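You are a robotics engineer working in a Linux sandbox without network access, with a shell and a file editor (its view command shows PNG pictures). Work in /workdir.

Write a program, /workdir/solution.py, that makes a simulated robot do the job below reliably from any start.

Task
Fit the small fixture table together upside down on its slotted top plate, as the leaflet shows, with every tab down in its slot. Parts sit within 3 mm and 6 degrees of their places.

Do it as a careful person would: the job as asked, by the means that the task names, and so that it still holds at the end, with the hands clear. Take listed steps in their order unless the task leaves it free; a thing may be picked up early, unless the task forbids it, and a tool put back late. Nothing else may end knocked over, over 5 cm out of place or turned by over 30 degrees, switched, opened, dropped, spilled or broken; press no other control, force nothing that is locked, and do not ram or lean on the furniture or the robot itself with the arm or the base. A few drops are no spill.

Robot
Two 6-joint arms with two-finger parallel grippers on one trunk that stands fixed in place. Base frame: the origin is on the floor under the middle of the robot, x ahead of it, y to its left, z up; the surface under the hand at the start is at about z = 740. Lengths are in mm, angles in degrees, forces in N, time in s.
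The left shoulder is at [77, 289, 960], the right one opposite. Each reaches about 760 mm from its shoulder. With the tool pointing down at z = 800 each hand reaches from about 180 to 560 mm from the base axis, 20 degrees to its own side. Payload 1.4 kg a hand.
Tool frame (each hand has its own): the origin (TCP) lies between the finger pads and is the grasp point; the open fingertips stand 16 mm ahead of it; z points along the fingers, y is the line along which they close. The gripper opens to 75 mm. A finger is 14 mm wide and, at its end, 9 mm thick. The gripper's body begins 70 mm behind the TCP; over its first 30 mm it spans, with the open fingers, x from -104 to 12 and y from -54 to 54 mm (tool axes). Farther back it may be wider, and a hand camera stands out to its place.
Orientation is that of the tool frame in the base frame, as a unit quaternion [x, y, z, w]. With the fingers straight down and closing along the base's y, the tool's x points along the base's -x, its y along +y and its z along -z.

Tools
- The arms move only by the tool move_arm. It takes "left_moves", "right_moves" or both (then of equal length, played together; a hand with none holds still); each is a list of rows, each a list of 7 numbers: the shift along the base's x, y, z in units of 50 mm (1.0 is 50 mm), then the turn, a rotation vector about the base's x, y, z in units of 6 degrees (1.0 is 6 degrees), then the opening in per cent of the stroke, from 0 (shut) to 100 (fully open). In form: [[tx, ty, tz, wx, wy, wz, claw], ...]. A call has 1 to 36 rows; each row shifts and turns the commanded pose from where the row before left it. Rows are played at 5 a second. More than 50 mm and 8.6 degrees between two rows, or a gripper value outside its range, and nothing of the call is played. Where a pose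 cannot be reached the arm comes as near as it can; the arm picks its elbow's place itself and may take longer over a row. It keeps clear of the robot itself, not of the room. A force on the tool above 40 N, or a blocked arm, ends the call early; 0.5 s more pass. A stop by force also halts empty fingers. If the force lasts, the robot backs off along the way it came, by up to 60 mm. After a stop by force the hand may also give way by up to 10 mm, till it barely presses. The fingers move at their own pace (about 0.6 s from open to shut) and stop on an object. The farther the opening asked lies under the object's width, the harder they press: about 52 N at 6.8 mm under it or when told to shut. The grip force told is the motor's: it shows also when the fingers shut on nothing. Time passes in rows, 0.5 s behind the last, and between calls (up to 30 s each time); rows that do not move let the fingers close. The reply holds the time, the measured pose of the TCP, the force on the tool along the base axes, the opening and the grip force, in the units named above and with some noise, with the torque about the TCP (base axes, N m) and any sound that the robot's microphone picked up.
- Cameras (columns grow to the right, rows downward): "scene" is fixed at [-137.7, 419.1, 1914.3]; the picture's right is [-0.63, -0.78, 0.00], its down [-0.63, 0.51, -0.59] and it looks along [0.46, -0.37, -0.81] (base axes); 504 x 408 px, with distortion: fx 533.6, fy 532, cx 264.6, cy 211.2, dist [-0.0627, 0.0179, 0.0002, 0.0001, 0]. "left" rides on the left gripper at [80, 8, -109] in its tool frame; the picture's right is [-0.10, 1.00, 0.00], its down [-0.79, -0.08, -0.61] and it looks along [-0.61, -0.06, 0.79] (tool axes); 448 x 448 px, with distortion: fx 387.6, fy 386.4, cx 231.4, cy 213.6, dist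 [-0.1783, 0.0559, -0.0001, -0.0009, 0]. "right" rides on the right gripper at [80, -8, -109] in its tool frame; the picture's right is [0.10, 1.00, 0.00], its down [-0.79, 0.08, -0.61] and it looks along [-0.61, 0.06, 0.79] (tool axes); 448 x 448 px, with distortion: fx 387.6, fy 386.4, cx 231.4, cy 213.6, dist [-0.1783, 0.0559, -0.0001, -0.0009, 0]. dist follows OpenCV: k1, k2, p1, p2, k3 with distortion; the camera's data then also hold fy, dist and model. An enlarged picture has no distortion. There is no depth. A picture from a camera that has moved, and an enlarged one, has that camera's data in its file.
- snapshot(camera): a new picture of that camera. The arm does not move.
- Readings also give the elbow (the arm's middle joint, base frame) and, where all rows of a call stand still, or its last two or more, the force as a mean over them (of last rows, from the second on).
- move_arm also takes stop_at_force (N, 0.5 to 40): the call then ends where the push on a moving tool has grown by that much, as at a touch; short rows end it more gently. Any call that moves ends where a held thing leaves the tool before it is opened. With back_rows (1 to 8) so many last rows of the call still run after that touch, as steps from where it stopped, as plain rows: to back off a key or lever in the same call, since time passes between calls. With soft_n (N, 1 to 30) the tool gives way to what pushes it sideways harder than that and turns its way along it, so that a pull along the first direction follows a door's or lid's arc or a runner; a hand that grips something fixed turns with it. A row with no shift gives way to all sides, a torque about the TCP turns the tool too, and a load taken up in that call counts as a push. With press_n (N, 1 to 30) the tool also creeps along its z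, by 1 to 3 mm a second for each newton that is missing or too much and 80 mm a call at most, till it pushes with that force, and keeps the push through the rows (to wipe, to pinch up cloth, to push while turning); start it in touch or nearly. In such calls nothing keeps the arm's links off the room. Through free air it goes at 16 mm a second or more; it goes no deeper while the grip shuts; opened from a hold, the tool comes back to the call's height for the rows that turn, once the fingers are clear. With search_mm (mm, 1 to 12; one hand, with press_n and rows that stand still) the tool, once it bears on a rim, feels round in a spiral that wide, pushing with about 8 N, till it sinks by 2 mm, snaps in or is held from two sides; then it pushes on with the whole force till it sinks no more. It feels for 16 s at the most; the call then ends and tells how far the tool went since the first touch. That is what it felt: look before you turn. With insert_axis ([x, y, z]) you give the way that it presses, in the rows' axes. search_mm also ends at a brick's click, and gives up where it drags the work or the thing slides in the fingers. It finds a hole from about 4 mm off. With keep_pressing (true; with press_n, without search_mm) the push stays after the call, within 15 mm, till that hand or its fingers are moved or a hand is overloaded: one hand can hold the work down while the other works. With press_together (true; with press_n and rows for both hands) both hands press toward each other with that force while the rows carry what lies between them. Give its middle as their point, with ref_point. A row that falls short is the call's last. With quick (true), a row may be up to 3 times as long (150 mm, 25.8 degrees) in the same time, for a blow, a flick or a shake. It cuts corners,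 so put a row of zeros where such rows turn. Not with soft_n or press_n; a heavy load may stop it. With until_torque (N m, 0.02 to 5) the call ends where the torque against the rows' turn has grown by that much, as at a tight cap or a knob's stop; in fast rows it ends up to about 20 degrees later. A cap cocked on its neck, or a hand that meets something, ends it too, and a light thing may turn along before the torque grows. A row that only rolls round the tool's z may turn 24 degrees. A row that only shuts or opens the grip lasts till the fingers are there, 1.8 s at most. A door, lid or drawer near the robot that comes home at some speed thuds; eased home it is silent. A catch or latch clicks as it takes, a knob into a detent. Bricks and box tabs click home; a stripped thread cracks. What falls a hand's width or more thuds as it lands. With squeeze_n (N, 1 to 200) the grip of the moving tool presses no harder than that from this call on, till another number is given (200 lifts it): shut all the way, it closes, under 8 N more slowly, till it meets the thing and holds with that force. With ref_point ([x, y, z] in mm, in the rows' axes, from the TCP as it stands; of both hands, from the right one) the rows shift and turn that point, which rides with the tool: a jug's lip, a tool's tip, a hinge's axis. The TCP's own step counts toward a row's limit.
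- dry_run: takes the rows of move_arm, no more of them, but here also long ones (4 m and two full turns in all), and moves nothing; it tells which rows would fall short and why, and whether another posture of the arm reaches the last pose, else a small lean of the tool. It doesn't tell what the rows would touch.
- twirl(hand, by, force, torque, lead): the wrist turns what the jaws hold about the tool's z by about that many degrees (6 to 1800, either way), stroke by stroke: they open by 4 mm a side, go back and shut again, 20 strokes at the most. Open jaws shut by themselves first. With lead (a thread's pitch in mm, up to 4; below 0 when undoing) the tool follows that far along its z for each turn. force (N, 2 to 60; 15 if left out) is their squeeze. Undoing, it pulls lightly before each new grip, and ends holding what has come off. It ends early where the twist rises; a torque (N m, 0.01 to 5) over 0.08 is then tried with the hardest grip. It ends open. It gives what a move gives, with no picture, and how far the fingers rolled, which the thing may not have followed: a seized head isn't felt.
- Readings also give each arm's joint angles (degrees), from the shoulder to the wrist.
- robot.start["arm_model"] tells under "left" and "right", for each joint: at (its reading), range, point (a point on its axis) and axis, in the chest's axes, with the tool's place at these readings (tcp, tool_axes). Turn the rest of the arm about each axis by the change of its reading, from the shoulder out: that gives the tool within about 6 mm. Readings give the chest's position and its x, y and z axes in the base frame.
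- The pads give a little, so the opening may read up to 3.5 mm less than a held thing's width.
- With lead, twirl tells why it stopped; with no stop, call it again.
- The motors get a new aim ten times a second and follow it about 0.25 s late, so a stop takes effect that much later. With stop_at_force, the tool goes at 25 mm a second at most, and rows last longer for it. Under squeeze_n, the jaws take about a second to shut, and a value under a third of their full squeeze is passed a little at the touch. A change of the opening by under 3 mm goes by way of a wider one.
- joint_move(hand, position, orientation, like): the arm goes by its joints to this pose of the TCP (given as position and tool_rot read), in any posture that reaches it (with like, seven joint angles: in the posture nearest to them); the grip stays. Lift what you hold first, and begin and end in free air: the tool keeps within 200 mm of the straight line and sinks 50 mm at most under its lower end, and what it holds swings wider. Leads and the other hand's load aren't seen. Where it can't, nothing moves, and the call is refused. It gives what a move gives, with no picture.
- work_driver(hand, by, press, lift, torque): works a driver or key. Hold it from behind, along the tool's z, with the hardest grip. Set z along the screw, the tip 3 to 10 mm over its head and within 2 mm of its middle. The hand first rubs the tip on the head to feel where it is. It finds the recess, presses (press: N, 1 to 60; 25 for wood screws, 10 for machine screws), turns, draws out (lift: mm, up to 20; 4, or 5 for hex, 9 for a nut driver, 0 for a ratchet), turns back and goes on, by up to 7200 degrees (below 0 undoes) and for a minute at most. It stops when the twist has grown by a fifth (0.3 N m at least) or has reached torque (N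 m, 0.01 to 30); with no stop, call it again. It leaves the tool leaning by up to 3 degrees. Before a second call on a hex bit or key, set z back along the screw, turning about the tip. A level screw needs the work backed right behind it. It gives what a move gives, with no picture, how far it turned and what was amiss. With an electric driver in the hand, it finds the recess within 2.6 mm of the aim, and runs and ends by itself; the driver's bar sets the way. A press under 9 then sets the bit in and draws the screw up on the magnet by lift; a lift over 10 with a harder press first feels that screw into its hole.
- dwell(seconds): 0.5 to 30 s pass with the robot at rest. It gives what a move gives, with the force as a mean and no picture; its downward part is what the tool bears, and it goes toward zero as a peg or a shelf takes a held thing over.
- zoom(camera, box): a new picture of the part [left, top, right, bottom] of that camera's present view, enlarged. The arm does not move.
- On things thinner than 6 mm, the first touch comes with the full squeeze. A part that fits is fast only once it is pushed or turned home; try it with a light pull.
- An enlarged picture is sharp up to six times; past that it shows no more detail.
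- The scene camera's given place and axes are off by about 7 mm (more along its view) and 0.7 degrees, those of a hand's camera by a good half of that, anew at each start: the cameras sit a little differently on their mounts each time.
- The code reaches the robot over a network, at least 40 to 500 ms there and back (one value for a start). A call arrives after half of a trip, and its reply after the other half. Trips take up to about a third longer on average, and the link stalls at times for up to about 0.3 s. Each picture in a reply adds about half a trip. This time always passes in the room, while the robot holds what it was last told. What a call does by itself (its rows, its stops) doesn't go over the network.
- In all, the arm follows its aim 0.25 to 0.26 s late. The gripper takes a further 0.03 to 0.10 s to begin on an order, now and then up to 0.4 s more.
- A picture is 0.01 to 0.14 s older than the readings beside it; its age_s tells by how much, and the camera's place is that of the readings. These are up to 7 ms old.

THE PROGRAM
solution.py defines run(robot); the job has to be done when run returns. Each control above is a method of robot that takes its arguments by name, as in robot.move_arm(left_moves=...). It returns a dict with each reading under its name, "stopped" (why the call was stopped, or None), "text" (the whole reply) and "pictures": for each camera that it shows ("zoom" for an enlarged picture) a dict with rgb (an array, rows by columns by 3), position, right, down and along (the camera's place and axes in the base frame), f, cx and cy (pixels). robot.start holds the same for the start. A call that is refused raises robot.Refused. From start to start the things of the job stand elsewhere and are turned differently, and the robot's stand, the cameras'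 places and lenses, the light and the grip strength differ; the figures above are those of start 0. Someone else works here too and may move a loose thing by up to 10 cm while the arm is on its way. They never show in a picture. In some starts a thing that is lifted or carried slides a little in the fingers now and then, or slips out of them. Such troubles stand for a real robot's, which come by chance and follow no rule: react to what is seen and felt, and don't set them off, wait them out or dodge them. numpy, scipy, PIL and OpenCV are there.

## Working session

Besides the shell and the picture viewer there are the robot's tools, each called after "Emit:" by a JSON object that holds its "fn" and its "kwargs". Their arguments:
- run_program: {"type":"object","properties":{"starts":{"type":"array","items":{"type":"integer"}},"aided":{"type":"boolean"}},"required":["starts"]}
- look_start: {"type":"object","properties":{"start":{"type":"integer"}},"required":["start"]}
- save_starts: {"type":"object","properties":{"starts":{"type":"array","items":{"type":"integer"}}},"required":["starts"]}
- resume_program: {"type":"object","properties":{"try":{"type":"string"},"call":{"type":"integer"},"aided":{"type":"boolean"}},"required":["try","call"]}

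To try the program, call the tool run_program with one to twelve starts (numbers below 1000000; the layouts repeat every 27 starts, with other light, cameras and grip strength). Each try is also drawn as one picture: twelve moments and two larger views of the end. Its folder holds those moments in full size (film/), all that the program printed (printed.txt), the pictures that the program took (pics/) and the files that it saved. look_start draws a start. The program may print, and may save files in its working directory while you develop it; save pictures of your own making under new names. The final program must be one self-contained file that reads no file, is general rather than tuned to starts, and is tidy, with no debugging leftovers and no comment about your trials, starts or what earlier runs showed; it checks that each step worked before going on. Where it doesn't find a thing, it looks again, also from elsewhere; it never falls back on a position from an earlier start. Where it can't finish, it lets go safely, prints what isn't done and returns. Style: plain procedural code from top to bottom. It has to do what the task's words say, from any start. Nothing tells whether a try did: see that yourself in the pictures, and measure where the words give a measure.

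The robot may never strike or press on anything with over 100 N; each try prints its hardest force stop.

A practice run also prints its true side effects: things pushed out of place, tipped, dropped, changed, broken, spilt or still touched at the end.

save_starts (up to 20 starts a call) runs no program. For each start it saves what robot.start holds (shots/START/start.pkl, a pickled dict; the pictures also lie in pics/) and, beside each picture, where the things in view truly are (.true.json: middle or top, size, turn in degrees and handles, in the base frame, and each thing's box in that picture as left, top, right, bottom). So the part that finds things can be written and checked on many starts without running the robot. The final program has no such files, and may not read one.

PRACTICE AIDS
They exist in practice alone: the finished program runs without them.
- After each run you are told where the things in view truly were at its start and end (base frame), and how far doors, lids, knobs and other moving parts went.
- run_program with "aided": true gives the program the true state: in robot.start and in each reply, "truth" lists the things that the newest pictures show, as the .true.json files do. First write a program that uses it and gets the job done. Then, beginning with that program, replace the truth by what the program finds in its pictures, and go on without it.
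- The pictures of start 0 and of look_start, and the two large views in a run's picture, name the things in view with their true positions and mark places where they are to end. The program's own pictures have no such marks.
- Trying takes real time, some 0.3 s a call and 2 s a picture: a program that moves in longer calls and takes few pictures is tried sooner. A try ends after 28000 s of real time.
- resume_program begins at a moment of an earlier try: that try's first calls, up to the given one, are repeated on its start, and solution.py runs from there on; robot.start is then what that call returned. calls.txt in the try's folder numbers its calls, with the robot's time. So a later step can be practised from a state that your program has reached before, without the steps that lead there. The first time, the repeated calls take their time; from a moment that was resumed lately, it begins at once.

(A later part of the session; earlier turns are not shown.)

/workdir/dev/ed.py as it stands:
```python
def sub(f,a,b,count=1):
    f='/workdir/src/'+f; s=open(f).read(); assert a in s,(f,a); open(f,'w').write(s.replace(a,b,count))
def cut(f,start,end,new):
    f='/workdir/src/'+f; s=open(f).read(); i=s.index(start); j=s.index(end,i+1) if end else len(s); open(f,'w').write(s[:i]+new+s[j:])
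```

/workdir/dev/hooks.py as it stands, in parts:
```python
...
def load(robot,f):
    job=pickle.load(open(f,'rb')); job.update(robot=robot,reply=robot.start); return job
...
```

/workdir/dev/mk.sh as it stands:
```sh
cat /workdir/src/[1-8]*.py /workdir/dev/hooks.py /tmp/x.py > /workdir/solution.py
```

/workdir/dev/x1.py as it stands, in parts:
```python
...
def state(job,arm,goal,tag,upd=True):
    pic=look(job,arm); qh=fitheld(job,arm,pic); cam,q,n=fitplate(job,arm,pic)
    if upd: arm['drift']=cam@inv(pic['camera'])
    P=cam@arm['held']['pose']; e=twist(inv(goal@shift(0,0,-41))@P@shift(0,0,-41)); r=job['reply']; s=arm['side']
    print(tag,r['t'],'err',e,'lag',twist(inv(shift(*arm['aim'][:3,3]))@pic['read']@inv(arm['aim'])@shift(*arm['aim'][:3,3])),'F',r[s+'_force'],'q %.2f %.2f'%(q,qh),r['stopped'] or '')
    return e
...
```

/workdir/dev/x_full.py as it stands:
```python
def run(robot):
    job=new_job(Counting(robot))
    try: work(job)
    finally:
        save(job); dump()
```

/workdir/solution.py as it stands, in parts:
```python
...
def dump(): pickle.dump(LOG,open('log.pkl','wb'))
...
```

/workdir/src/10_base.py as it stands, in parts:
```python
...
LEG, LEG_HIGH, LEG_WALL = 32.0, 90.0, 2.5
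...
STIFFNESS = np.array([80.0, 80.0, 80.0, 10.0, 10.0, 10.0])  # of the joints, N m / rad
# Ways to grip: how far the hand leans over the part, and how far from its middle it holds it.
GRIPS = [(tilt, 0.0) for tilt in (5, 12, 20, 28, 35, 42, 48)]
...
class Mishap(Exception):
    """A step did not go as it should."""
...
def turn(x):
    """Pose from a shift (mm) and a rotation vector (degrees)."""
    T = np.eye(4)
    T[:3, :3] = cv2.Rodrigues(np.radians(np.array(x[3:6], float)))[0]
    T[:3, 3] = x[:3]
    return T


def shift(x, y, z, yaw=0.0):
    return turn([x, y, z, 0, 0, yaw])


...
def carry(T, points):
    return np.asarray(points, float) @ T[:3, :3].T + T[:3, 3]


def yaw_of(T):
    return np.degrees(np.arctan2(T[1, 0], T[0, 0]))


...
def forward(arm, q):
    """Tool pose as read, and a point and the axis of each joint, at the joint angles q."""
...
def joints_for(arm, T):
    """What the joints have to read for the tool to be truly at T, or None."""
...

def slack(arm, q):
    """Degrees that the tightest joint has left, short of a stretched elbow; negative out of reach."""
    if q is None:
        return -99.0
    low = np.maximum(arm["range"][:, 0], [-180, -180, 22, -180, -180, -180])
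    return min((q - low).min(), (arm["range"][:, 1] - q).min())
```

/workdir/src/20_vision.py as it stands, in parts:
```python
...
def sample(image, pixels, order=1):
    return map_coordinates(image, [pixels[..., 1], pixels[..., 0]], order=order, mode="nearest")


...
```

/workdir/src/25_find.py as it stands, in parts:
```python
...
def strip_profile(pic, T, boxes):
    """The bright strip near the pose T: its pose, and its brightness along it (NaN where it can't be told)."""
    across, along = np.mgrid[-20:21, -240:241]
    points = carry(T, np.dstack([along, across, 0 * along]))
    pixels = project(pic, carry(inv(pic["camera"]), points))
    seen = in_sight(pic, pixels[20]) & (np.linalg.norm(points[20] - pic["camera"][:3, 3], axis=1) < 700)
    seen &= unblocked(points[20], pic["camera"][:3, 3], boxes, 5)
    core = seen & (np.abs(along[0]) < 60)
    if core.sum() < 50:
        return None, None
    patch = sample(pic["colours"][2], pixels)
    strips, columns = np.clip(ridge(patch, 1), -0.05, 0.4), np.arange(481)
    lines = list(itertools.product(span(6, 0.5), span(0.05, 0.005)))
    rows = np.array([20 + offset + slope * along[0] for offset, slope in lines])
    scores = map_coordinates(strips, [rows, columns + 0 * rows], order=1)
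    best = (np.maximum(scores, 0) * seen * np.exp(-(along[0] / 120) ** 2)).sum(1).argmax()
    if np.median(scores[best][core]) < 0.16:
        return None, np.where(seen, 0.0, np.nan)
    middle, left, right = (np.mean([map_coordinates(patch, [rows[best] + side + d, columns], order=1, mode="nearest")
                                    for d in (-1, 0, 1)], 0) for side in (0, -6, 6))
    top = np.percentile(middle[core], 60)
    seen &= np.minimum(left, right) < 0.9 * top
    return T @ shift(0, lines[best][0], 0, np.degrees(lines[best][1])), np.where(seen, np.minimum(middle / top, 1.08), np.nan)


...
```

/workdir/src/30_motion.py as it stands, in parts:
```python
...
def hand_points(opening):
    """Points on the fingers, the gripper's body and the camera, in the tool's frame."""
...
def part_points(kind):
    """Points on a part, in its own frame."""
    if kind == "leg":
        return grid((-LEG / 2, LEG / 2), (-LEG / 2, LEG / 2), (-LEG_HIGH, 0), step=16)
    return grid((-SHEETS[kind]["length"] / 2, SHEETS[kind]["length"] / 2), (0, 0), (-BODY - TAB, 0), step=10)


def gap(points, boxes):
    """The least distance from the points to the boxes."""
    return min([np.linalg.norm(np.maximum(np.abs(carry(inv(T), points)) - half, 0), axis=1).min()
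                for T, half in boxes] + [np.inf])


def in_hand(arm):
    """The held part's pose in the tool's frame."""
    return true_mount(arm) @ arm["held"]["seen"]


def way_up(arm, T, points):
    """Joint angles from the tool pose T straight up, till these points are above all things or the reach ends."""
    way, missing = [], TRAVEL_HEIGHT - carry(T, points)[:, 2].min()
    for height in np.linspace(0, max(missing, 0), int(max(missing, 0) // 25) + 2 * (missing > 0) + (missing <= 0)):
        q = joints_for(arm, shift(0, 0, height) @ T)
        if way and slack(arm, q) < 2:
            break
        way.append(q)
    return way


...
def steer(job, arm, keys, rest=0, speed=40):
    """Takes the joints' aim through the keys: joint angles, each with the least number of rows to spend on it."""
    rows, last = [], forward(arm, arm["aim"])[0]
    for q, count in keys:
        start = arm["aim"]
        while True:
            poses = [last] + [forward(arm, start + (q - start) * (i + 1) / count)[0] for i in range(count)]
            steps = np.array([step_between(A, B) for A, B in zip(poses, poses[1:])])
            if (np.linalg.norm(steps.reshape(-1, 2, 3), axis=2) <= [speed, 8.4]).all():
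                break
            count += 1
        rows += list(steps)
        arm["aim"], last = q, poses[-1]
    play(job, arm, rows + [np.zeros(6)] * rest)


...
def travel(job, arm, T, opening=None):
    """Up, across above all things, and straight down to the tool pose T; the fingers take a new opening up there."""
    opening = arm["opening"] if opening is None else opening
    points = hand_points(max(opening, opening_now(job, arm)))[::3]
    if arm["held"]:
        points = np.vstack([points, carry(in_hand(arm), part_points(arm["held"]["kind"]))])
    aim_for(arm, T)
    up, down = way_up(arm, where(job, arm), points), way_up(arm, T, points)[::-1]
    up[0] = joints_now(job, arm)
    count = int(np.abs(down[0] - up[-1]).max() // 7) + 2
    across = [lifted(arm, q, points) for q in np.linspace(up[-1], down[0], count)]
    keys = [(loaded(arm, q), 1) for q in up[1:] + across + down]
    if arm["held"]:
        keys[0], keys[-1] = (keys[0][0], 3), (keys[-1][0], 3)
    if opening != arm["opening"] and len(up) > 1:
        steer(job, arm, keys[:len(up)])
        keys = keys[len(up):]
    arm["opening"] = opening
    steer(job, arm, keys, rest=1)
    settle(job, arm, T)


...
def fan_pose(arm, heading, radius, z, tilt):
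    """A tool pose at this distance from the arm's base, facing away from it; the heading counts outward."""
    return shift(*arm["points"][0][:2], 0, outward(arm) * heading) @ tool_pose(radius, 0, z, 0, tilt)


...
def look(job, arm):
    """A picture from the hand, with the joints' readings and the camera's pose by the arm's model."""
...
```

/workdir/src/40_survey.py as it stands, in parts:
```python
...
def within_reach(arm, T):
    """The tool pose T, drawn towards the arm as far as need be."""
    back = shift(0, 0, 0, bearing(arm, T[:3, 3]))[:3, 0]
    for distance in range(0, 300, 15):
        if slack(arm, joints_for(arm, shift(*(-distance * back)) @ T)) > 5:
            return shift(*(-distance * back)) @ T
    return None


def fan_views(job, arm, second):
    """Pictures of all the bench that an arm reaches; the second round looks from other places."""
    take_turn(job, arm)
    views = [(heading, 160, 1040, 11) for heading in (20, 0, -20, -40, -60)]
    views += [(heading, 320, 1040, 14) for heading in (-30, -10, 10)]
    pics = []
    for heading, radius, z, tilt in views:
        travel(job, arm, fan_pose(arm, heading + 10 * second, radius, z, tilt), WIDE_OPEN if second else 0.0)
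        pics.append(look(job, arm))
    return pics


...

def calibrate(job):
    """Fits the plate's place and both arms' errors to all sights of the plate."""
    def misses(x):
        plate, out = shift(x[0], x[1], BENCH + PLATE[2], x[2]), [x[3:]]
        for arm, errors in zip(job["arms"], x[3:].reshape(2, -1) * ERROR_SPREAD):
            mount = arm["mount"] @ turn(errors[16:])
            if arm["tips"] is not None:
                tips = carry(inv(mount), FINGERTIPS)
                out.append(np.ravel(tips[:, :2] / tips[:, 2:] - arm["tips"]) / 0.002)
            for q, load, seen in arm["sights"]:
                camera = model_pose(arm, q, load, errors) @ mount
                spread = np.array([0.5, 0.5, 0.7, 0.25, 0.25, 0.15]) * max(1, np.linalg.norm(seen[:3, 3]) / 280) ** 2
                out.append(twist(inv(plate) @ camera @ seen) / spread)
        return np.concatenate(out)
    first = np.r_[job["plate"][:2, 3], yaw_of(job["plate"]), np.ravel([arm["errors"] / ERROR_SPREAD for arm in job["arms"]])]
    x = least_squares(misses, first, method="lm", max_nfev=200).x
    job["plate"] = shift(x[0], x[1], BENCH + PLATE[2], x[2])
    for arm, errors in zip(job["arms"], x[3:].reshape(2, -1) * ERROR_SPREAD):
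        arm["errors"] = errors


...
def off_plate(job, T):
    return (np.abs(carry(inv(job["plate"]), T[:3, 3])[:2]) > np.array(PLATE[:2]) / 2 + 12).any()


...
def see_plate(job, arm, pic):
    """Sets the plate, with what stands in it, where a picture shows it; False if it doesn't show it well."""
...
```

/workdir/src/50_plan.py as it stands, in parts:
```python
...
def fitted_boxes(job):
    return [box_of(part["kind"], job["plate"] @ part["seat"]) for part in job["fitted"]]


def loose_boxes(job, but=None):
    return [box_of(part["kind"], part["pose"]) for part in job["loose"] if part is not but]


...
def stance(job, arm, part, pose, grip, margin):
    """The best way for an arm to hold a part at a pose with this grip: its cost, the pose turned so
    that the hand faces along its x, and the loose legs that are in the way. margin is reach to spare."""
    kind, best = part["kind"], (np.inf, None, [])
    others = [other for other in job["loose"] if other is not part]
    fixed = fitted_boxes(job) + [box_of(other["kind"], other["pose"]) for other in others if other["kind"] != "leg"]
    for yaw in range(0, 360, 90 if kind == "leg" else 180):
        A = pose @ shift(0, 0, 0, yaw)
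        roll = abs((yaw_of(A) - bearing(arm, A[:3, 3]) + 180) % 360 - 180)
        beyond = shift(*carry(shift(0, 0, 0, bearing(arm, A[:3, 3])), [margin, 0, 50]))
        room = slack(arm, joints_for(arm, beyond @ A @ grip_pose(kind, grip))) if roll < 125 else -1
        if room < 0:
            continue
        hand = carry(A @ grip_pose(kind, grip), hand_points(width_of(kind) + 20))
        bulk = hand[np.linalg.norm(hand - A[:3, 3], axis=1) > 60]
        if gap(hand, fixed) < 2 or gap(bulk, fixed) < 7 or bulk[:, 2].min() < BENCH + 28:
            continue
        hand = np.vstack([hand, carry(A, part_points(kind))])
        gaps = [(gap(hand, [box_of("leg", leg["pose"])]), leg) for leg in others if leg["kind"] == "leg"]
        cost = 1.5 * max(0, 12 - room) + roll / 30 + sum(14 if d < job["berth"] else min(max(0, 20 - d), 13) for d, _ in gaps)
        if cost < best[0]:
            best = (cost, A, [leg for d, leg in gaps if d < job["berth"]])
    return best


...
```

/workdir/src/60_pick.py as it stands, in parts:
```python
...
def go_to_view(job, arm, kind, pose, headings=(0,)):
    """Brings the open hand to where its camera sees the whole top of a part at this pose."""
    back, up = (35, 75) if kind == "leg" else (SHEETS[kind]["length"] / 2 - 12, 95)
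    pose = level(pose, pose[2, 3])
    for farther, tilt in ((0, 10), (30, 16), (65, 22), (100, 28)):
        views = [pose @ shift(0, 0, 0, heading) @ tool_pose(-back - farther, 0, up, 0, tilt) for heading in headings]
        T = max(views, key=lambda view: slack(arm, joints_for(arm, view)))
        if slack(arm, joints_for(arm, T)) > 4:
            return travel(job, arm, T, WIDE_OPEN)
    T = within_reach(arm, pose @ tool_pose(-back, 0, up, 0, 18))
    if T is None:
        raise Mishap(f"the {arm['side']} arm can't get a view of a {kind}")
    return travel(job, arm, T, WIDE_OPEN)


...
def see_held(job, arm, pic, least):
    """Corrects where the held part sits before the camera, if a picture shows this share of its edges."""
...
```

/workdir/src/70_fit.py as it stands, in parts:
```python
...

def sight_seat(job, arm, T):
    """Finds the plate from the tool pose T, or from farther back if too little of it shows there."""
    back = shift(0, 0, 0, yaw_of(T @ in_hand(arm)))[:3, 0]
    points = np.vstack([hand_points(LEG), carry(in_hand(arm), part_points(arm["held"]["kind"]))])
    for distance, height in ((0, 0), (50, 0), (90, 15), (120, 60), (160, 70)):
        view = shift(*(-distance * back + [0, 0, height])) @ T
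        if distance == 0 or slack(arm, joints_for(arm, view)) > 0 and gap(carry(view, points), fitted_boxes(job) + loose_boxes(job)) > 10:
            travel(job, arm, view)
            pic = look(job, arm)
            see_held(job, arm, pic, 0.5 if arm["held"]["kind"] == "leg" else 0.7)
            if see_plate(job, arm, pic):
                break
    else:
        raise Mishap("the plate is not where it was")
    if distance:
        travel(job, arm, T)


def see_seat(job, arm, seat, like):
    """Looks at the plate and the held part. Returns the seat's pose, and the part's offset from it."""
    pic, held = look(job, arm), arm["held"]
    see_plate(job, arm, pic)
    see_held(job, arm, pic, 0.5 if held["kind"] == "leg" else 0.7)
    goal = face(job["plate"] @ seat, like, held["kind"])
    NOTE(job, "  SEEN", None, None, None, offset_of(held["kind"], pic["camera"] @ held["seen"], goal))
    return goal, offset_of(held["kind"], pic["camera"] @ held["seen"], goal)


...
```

```bash
cd /workdir; cp -r src old/src_032; cat dev/plan_test.py; python - <<'E'
exec(open('dev/ed.py').read())
cut('10_base.py','def slack(arm, q):',None,'''def slack(arm, q):
    """How far the arm is from its limits (degrees or mm): the joints' ends, a stretched elbow, its own shoulder."""
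    if q is None:
        return -99.0
    low = np.maximum(arm["range"][:, 0], [-180, -180, 25, -180, -180, -180])
    T, points, _ = forward(arm, q)
    return min((q - low).min(), (arm["range"][:, 1] - q).min(), np.linalg.norm(carry(T, [90, 0, -120]) - points[1]) - 74)


def at_ease(arm, T):
    """Whether the arm holds the tool pose T with room to spare and a well bent elbow."""
    q = joints_for(arm, T)
    return slack(arm, q) > 4 and q[2] > BENT - 5
''')
sub('10_base.py','# Ways to grip','BENT = 44.0  # an elbow that is straighter than this has to move slowly for the readings to hold\n# Ways to grip')
sub('30_motion.py','''        if way and slack(arm, q) < 2:
''','''        if way and (slack(arm, q) < 0 or height > 55 and q[2] < BENT - 8):
''')
sub('30_motion.py','''        start = arm["aim"]
        while True:''','''        start = arm["aim"]
        count = max(count, int(abs(min(q[2], BENT) - min(start[2], BENT)) / 1.3))
        while True:''')
sub('30_motion.py','''    steer(job, arm, keys, rest=1)
''','''    steer(job, arm, keys, rest=1 if down[-1][2] > BENT else 6)
''')
sub('40_survey.py','''        if slack(arm, joints_for(arm, shift(*(-distance * back)) @ T)) > 5:''','''        if at_ease(arm, shift(*(-distance * back)) @ T):''')
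sub('40_survey.py','''    pics = []
    for heading, radius, z, tilt in views:''','''    views += [(heading, 450, 1000, 14) for heading in (0, -20, -40) if second]
    pics = []
    for heading, radius, z, tilt in views:''')
sub('60_pick.py','''    for farther, tilt in ((0, 10), (30, 16), (65, 22), (100, 28)):''','''    for farther, tilt in ((0, 10), (30, 16), (65, 22), (100, 28), (-20, 3), (-45, 0)):''')
sub('60_pick.py','''        if slack(arm, joints_for(arm, T)) > 4:''','''        if at_ease(arm, T):''')
sub('25_find.py','''    if np.median(scores[best][core]) < 0.16:''','''    red, blue = (map_coordinates(image, [rows[best], columns], order=1) for image in (sample(pic["colours"][0], pixels), patch))
    if np.median(scores[best][core]) < 0.16 or np.median((blue / red)[core]) < 0.815:  # wood is not grey''')
E
python - <<'E'
exec(open('/workdir/dev/ld.py').read())
job=pickle.load(open('/workdir/runs/032_start25/state.pkl','rb'))
for arm in job['arms']:
  for v in [(0,450,1000,14),(-20,450,1000,14),(10,450,1000,14),(-30,450,1000,14),(0,160,1040,11),(40,260,980,0)]:
    q=joints_for(arm,fan_pose(arm,*v)); print(v,q,slack(arm,q),fan_pose(arm,*v)[:3,3])
E
```

```text
exec(open('/workdir/dev/ld.py').read())
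LAY=pickle.load(open('/workdir/dev/layouts.pkl','rb'))
def leaflet(n):
    for f in glob.glob(f'/workdir/shots/{n}/pics/*.true.json'):
        for t in json.load(open(f))['things']:
            if t['name']=='leaflet' and abs(t['centre'][1]-LAY[n]['P'][1])<250: return t
def leaf_boxes(t):
    T=shift(t['centre'][0],t['centre'][1],740,t['yaw']+90)
    return [(T@shift(0,0,z+11),np.array([96.5*(1-z/265),210,11])) for z in range(0,265,22)]
def make(n):
    s=start_of(n); px,py=LAY[n]['P']
    tr=[('long rib',15,201),('long rib',15,247),('long apron',15,293),('long apron',15,339)]+[('cross rib',55,-185-40*i) for i in range(4)]+[('short apron',55,-345),('short apron',55,-385)]
    loose=[dict(kind=k,pose=shift(px+x,py+y,787)) for k,x,y in tr]+[dict(kind='leg',pose=shift(x,y,830,w)) for x,y,w in LAY[n]['legs']]
    for k in range(4-len(LAY[n]['legs'])): loose.append(dict(kind='leg',pose=shift(px-120+50*k,py-450-60*k,830,20)))
    for p in loose: p.update(seat=None,onward=False)
    bare=np.array([(x,y) for x in range(int(px)-160,int(px)+150,25) for y in range(-520,500,25)],float)
    return dict(arms=[make_arm(s,h) for h in HANDS],plate=shift(px,py,746),loose=loose,fitted=[],failed=[],berth=11,grooves=[p['pose'] for p in loose[:10]],bare=bare)
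if __name__=='__main__':
  for n in map(int,sys.argv[1:]):
    job=make(n); lf=leaflet(n); out=[]; t0=time.time(); worst=99
    try:
      for kind in list(SHEETS)+['leg']:
        k=0
        while any(p['kind']==kind for p in job['loose']):
            m=next_move(job,kind); p=m['part']; k+=1
            if k>12: raise Mishap('loop')
            if lf: worst=min([worst]+[gap(carry(m[e]@grip_pose(p['kind'],m['grip']),hand_points(50)),leaf_boxes(lf)) for e in('source','goal')])
            tag=m['arm']['side'][0].upper()+str(m['grip'][0])+'o'*(m['grip'][1]>0)+'(%d)'%m['cost']
            if m['seat'] is None or m['onward']: p.update(pose=m['goal'],seat=m['seat'],onward=m['onward']); out.append('*%s%s>%d,%d'%(p['kind'][:1],tag,*m['goal'][:2,3]))
            else: job['loose']=[o for o in job['loose'] if o is not p]; job['fitted'].append(dict(p,seat=m['seat'])); out.append(tag)
        out.append('|')
    except Mishap as e: out.append('FAIL '+str(e))
    print(n,LAY[n]['P'],' '.join(out),'leaf %d'%worst,'%ds'%(time.time()-t0),flush=True)
(0, 450, 1000, 14) [ 0.49 42.86 39.85 81.75 90.08  0.03] 6.251853546389498 [ 510.1  300.  1000. ]
(-20, 450, 1000, 14) [20.4  43.08 39.4  81.94 89.91 -0.01] 6.056401012217009 [ 482.96  146.09 1000.  ]
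(10, 450, 1000, 14) [-9.48 42.73 40.07 81.65 90.16  0.04] 6.34626910636122 [ 503.26  378.14 1000.  ]
(-30, 450, 1000, 14) [30.36 43.17 39.19 82.04 89.82 -0.04] 5.96133981170712 [ 449.81   75.   1000.  ]
(0, 160, 1040, 11) [  0.81 -21.85 107.51  82.48  90.12   0.35] 5.518775832831324 [ 220.1  300.  1040. ]
(40, 260, 980, 0) [-39.31   7.03  97.32  74.51  90.32   0.24] 13.486188385773303 [259.27 467.12 980.  ]
(0, 450, 1000, 14) [-0.69 43.41 39.59 83.25 88.88 -3.88] 4.75128438321407 [ 510.1 -300.  1000. ]
(-20, 450, 1000, 14) [19.17 43.49 39.22 83.41 88.66 -3.97] 4.587897257097808 [ 482.96 -146.09 1000.  ]
(10, 450, 1000, 14) [-10.63  43.34  39.8   83.16  89.01  -3.84] 4.842722663103615 [ 503.26 -378.14 1000.  ]
(-30, 450, 1000, 14) [29.1  43.48 39.08 83.48 88.57 -4.01] 4.521352645369319 [ 449.81  -75.   1000.  ]
(0, 160, 1040, 11) [ -0.68 -21.49 107.31  83.94  88.88  -3.88] 4.062557546599834 [ 220.1 -300.  1040. ]
(40, 260, 980, 0) [-40.33   7.73  96.95  76.03  89.33  -3.58] 11.965636858438643 [ 259.27 -467.12  980.  ]
```

```bash
cd /workdir; python - <<'E'
exec(open('dev/ld.py').read())
LAY=pickle.load(open('/workdir/dev/layouts.pkl','rb'))
for d in sorted(glob.glob('runs/0[23]*_*')):
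    if int(d[5:8])<26 or not glob.glob(d+'/states/*.pkl'): continue
    job=pickle.load(open(sorted(glob.glob(d+'/states/*.pkl'),key=lambda f:int(os.path.basename(f)[:-4]))[0],'rb'))
    n=int(d.split('start')[1])%27; off=job['plate'][:2,3]-LAY[n]['P']
    legs=np.array([p['pose'][:2,3]-off for p in job['loose'] if p['kind']=='leg'])
    print(d[5:],np.round(off),[round(np.linalg.norm(legs-l[:2],axis=1).min()) for l in np.array(LAY[n]['legs'])],end=' | ')
E
```

```text
026_start0 [ 12. -16.] [13, 16, 8, 8] | 026_start16 [ -7. -10.] [11, 3, 6, 9] | 026_start2 [-8.  4.] [9, 3, 5, 7] | 026_start4 [ 0. -9.] [10, 9, 5] | 027_start0 [ 12. -16.] [13, 15, 7, 7] | 027_start20 [-12.   7.] [2, 4, 3, 6] | 027_start22 [-4. -3.] [2, 4, 2, 3] | 027_start3 [3. 1.] [1, 1, 1, 2] | 027_start5 [  9. -20.] [26, 9, 31, 16] | 027_start9 [7. 4.] [3, 3, 1, 5] | 029_start10 [ 5. -5.] [6, 10, 8, 10] | 029_start22 [-4. -3.] [2, 3, 3, 3] | 029_start3 [3. 1.] [1, 1, 2, 2] | 029_start7 [-2. 11.] [2, 10, 8, 6] | 029_start8 [-2. -4.] [6, 7, 3, 2] | 029_start9 [8. 4.] [2, 2, 1, 5] | 030_start12 [-2.  1.] [2, 1] | 030_start13 [ 17. -13.] [7, 12, 6, 4] | 030_start22 [-4. -2.] [3, 3, 2, 3] | 030_start6 [-4. 15.] [16, 18] | 030_start7 [-3. 11.] [7, 10, 8, 6] | 030_start8 [-2. -3.] [7, 7, 3, 3] | 031_start18 [-4. -7.] [4, 10, 9, 10] | 031_start19 [ 2. -3.] [4, 6, 8, 8] | 031_start22 [-4. -2.] [3, 3, 2, 3] | 031_start6 [-3. 15.] [17, 17] | 032_start1 [  5. -16.] [7, 12, 8, 18] | 032_start11 [-11.   8.] [5, 3, 7, 6] | 032_start14 [9. 3.] [3, 2, 5, 338] | 032_start15 [-13.   3.] [7, 8, 14, 17] | 032_start17 [-1. -9.] [7, 9, 7, 9] | 032_start21 [-2. -4.] [2, 1, 1, 3] | 032_start23 [-3.  3.] [2, 4, 3, 4] | 032_start24 [-0.  8.] [3, 7, 5, 8] | 032_start25 [-4.  4.] [4, 1, 1, 2] | 032_start26 [-0. 12.] [9, 5, 13, 10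] | 
```

```bash
cd /workdir; python - <<'E'
exec(open('dev/ed.py').read())
sub('40_survey.py','(heading, 450, 1000, 14)','(heading, 430, 1000, 18)')
sub('40_survey.py','''    x = least_squares(misses, first, method="lm", max_nfev=200).x
''','''    x = least_squares(misses, first, method="lm", max_nfev=200).x
    if np.abs(misses(x)).max() > 5:
        forget_sights(job)
        raise Mishap("the sights of the plate don't agree")
''')
sub('40_survey.py','''def calibrate(job):''','''def forget_sights(job):
    """Has the next survey find the plate anew, as long as it is bare."""
    for arm in job["arms"] if not job["fitted"] else []:
        arm["sights"] = []


def calibrate(job):''')
cut('70_fit.py','def sight_seat(job, arm, T):','def see_seat','''def sight_seat(job, arm, T):
    """Finds the plate from the tool pose T, or from farther back and looking more steeply if too little of it shows."""
    back = shift(0, 0, 0, yaw_of(T @ in_hand(arm)))[:3, 0]
    points = np.vstack([hand_points(LEG), carry(in_hand(arm), part_points(arm["held"]["kind"]))])
    for distance, height, nod in ((0, 0, 0), (50, 0, 0), (90, 15, 0), (40, 60, 20), (120, 60, 0), (160, 70, 0)):
        view = shift(*(-distance * back + [0, 0, height])) @ T @ turn([0, 0, 0, 0, nod, 0])
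        clear = gap(carry(view, points), fitted_boxes(job) + loose_boxes(job)) > 10
        if distance == 0 or clear and slack(arm, joints_for(arm, view)) > 0:
            travel(job, arm, view)
            pic = look(job, arm)
            see_held(job, arm, pic, 0.5 if arm["held"]["kind"] == "leg" else 0.7)
            if see_plate(job, arm, pic):
                break
    else:
        forget_sights(job)
        raise Mishap("the plate is not where it was")
    if distance:
        travel(job, arm, T)


''')
sub('50_plan.py','''        cost = 1.5 * max(0, 12 - room) + roll / 30 + sum(14 if d < job["berth"] else min(max(0, 20 - d), 13) for d, _ in gaps)
''','''        cost = 1.5 * max(0, 12 - room) + roll / 30 + sum(14 if d < job["berth"] else np.clip(20 - d, 0, 13) for d, _ in gaps)
        cost += 30 * (kind == "leg" and grip[0] > 36 and not off_plate(job, A))  # the camera would look over the plate
''')
E
sed -i 's/failed=\[\],berth=11/failed=[],berth=11,lying=[]/' dev/plan_test.py
(python dev/plan_test.py $(seq 0 13) > /tmp/p1.txt 2>&1 &  python dev/plan_test.py $(seq 14 26) > /tmp/p2.txt 2>&1; wait) ; cat /tmp/p1.txt /tmp/p2.txt
```

```text
Still running in the background as job /tmp/bash_jobs.1000/b4d1d9b26a95 (pid 6895).
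```

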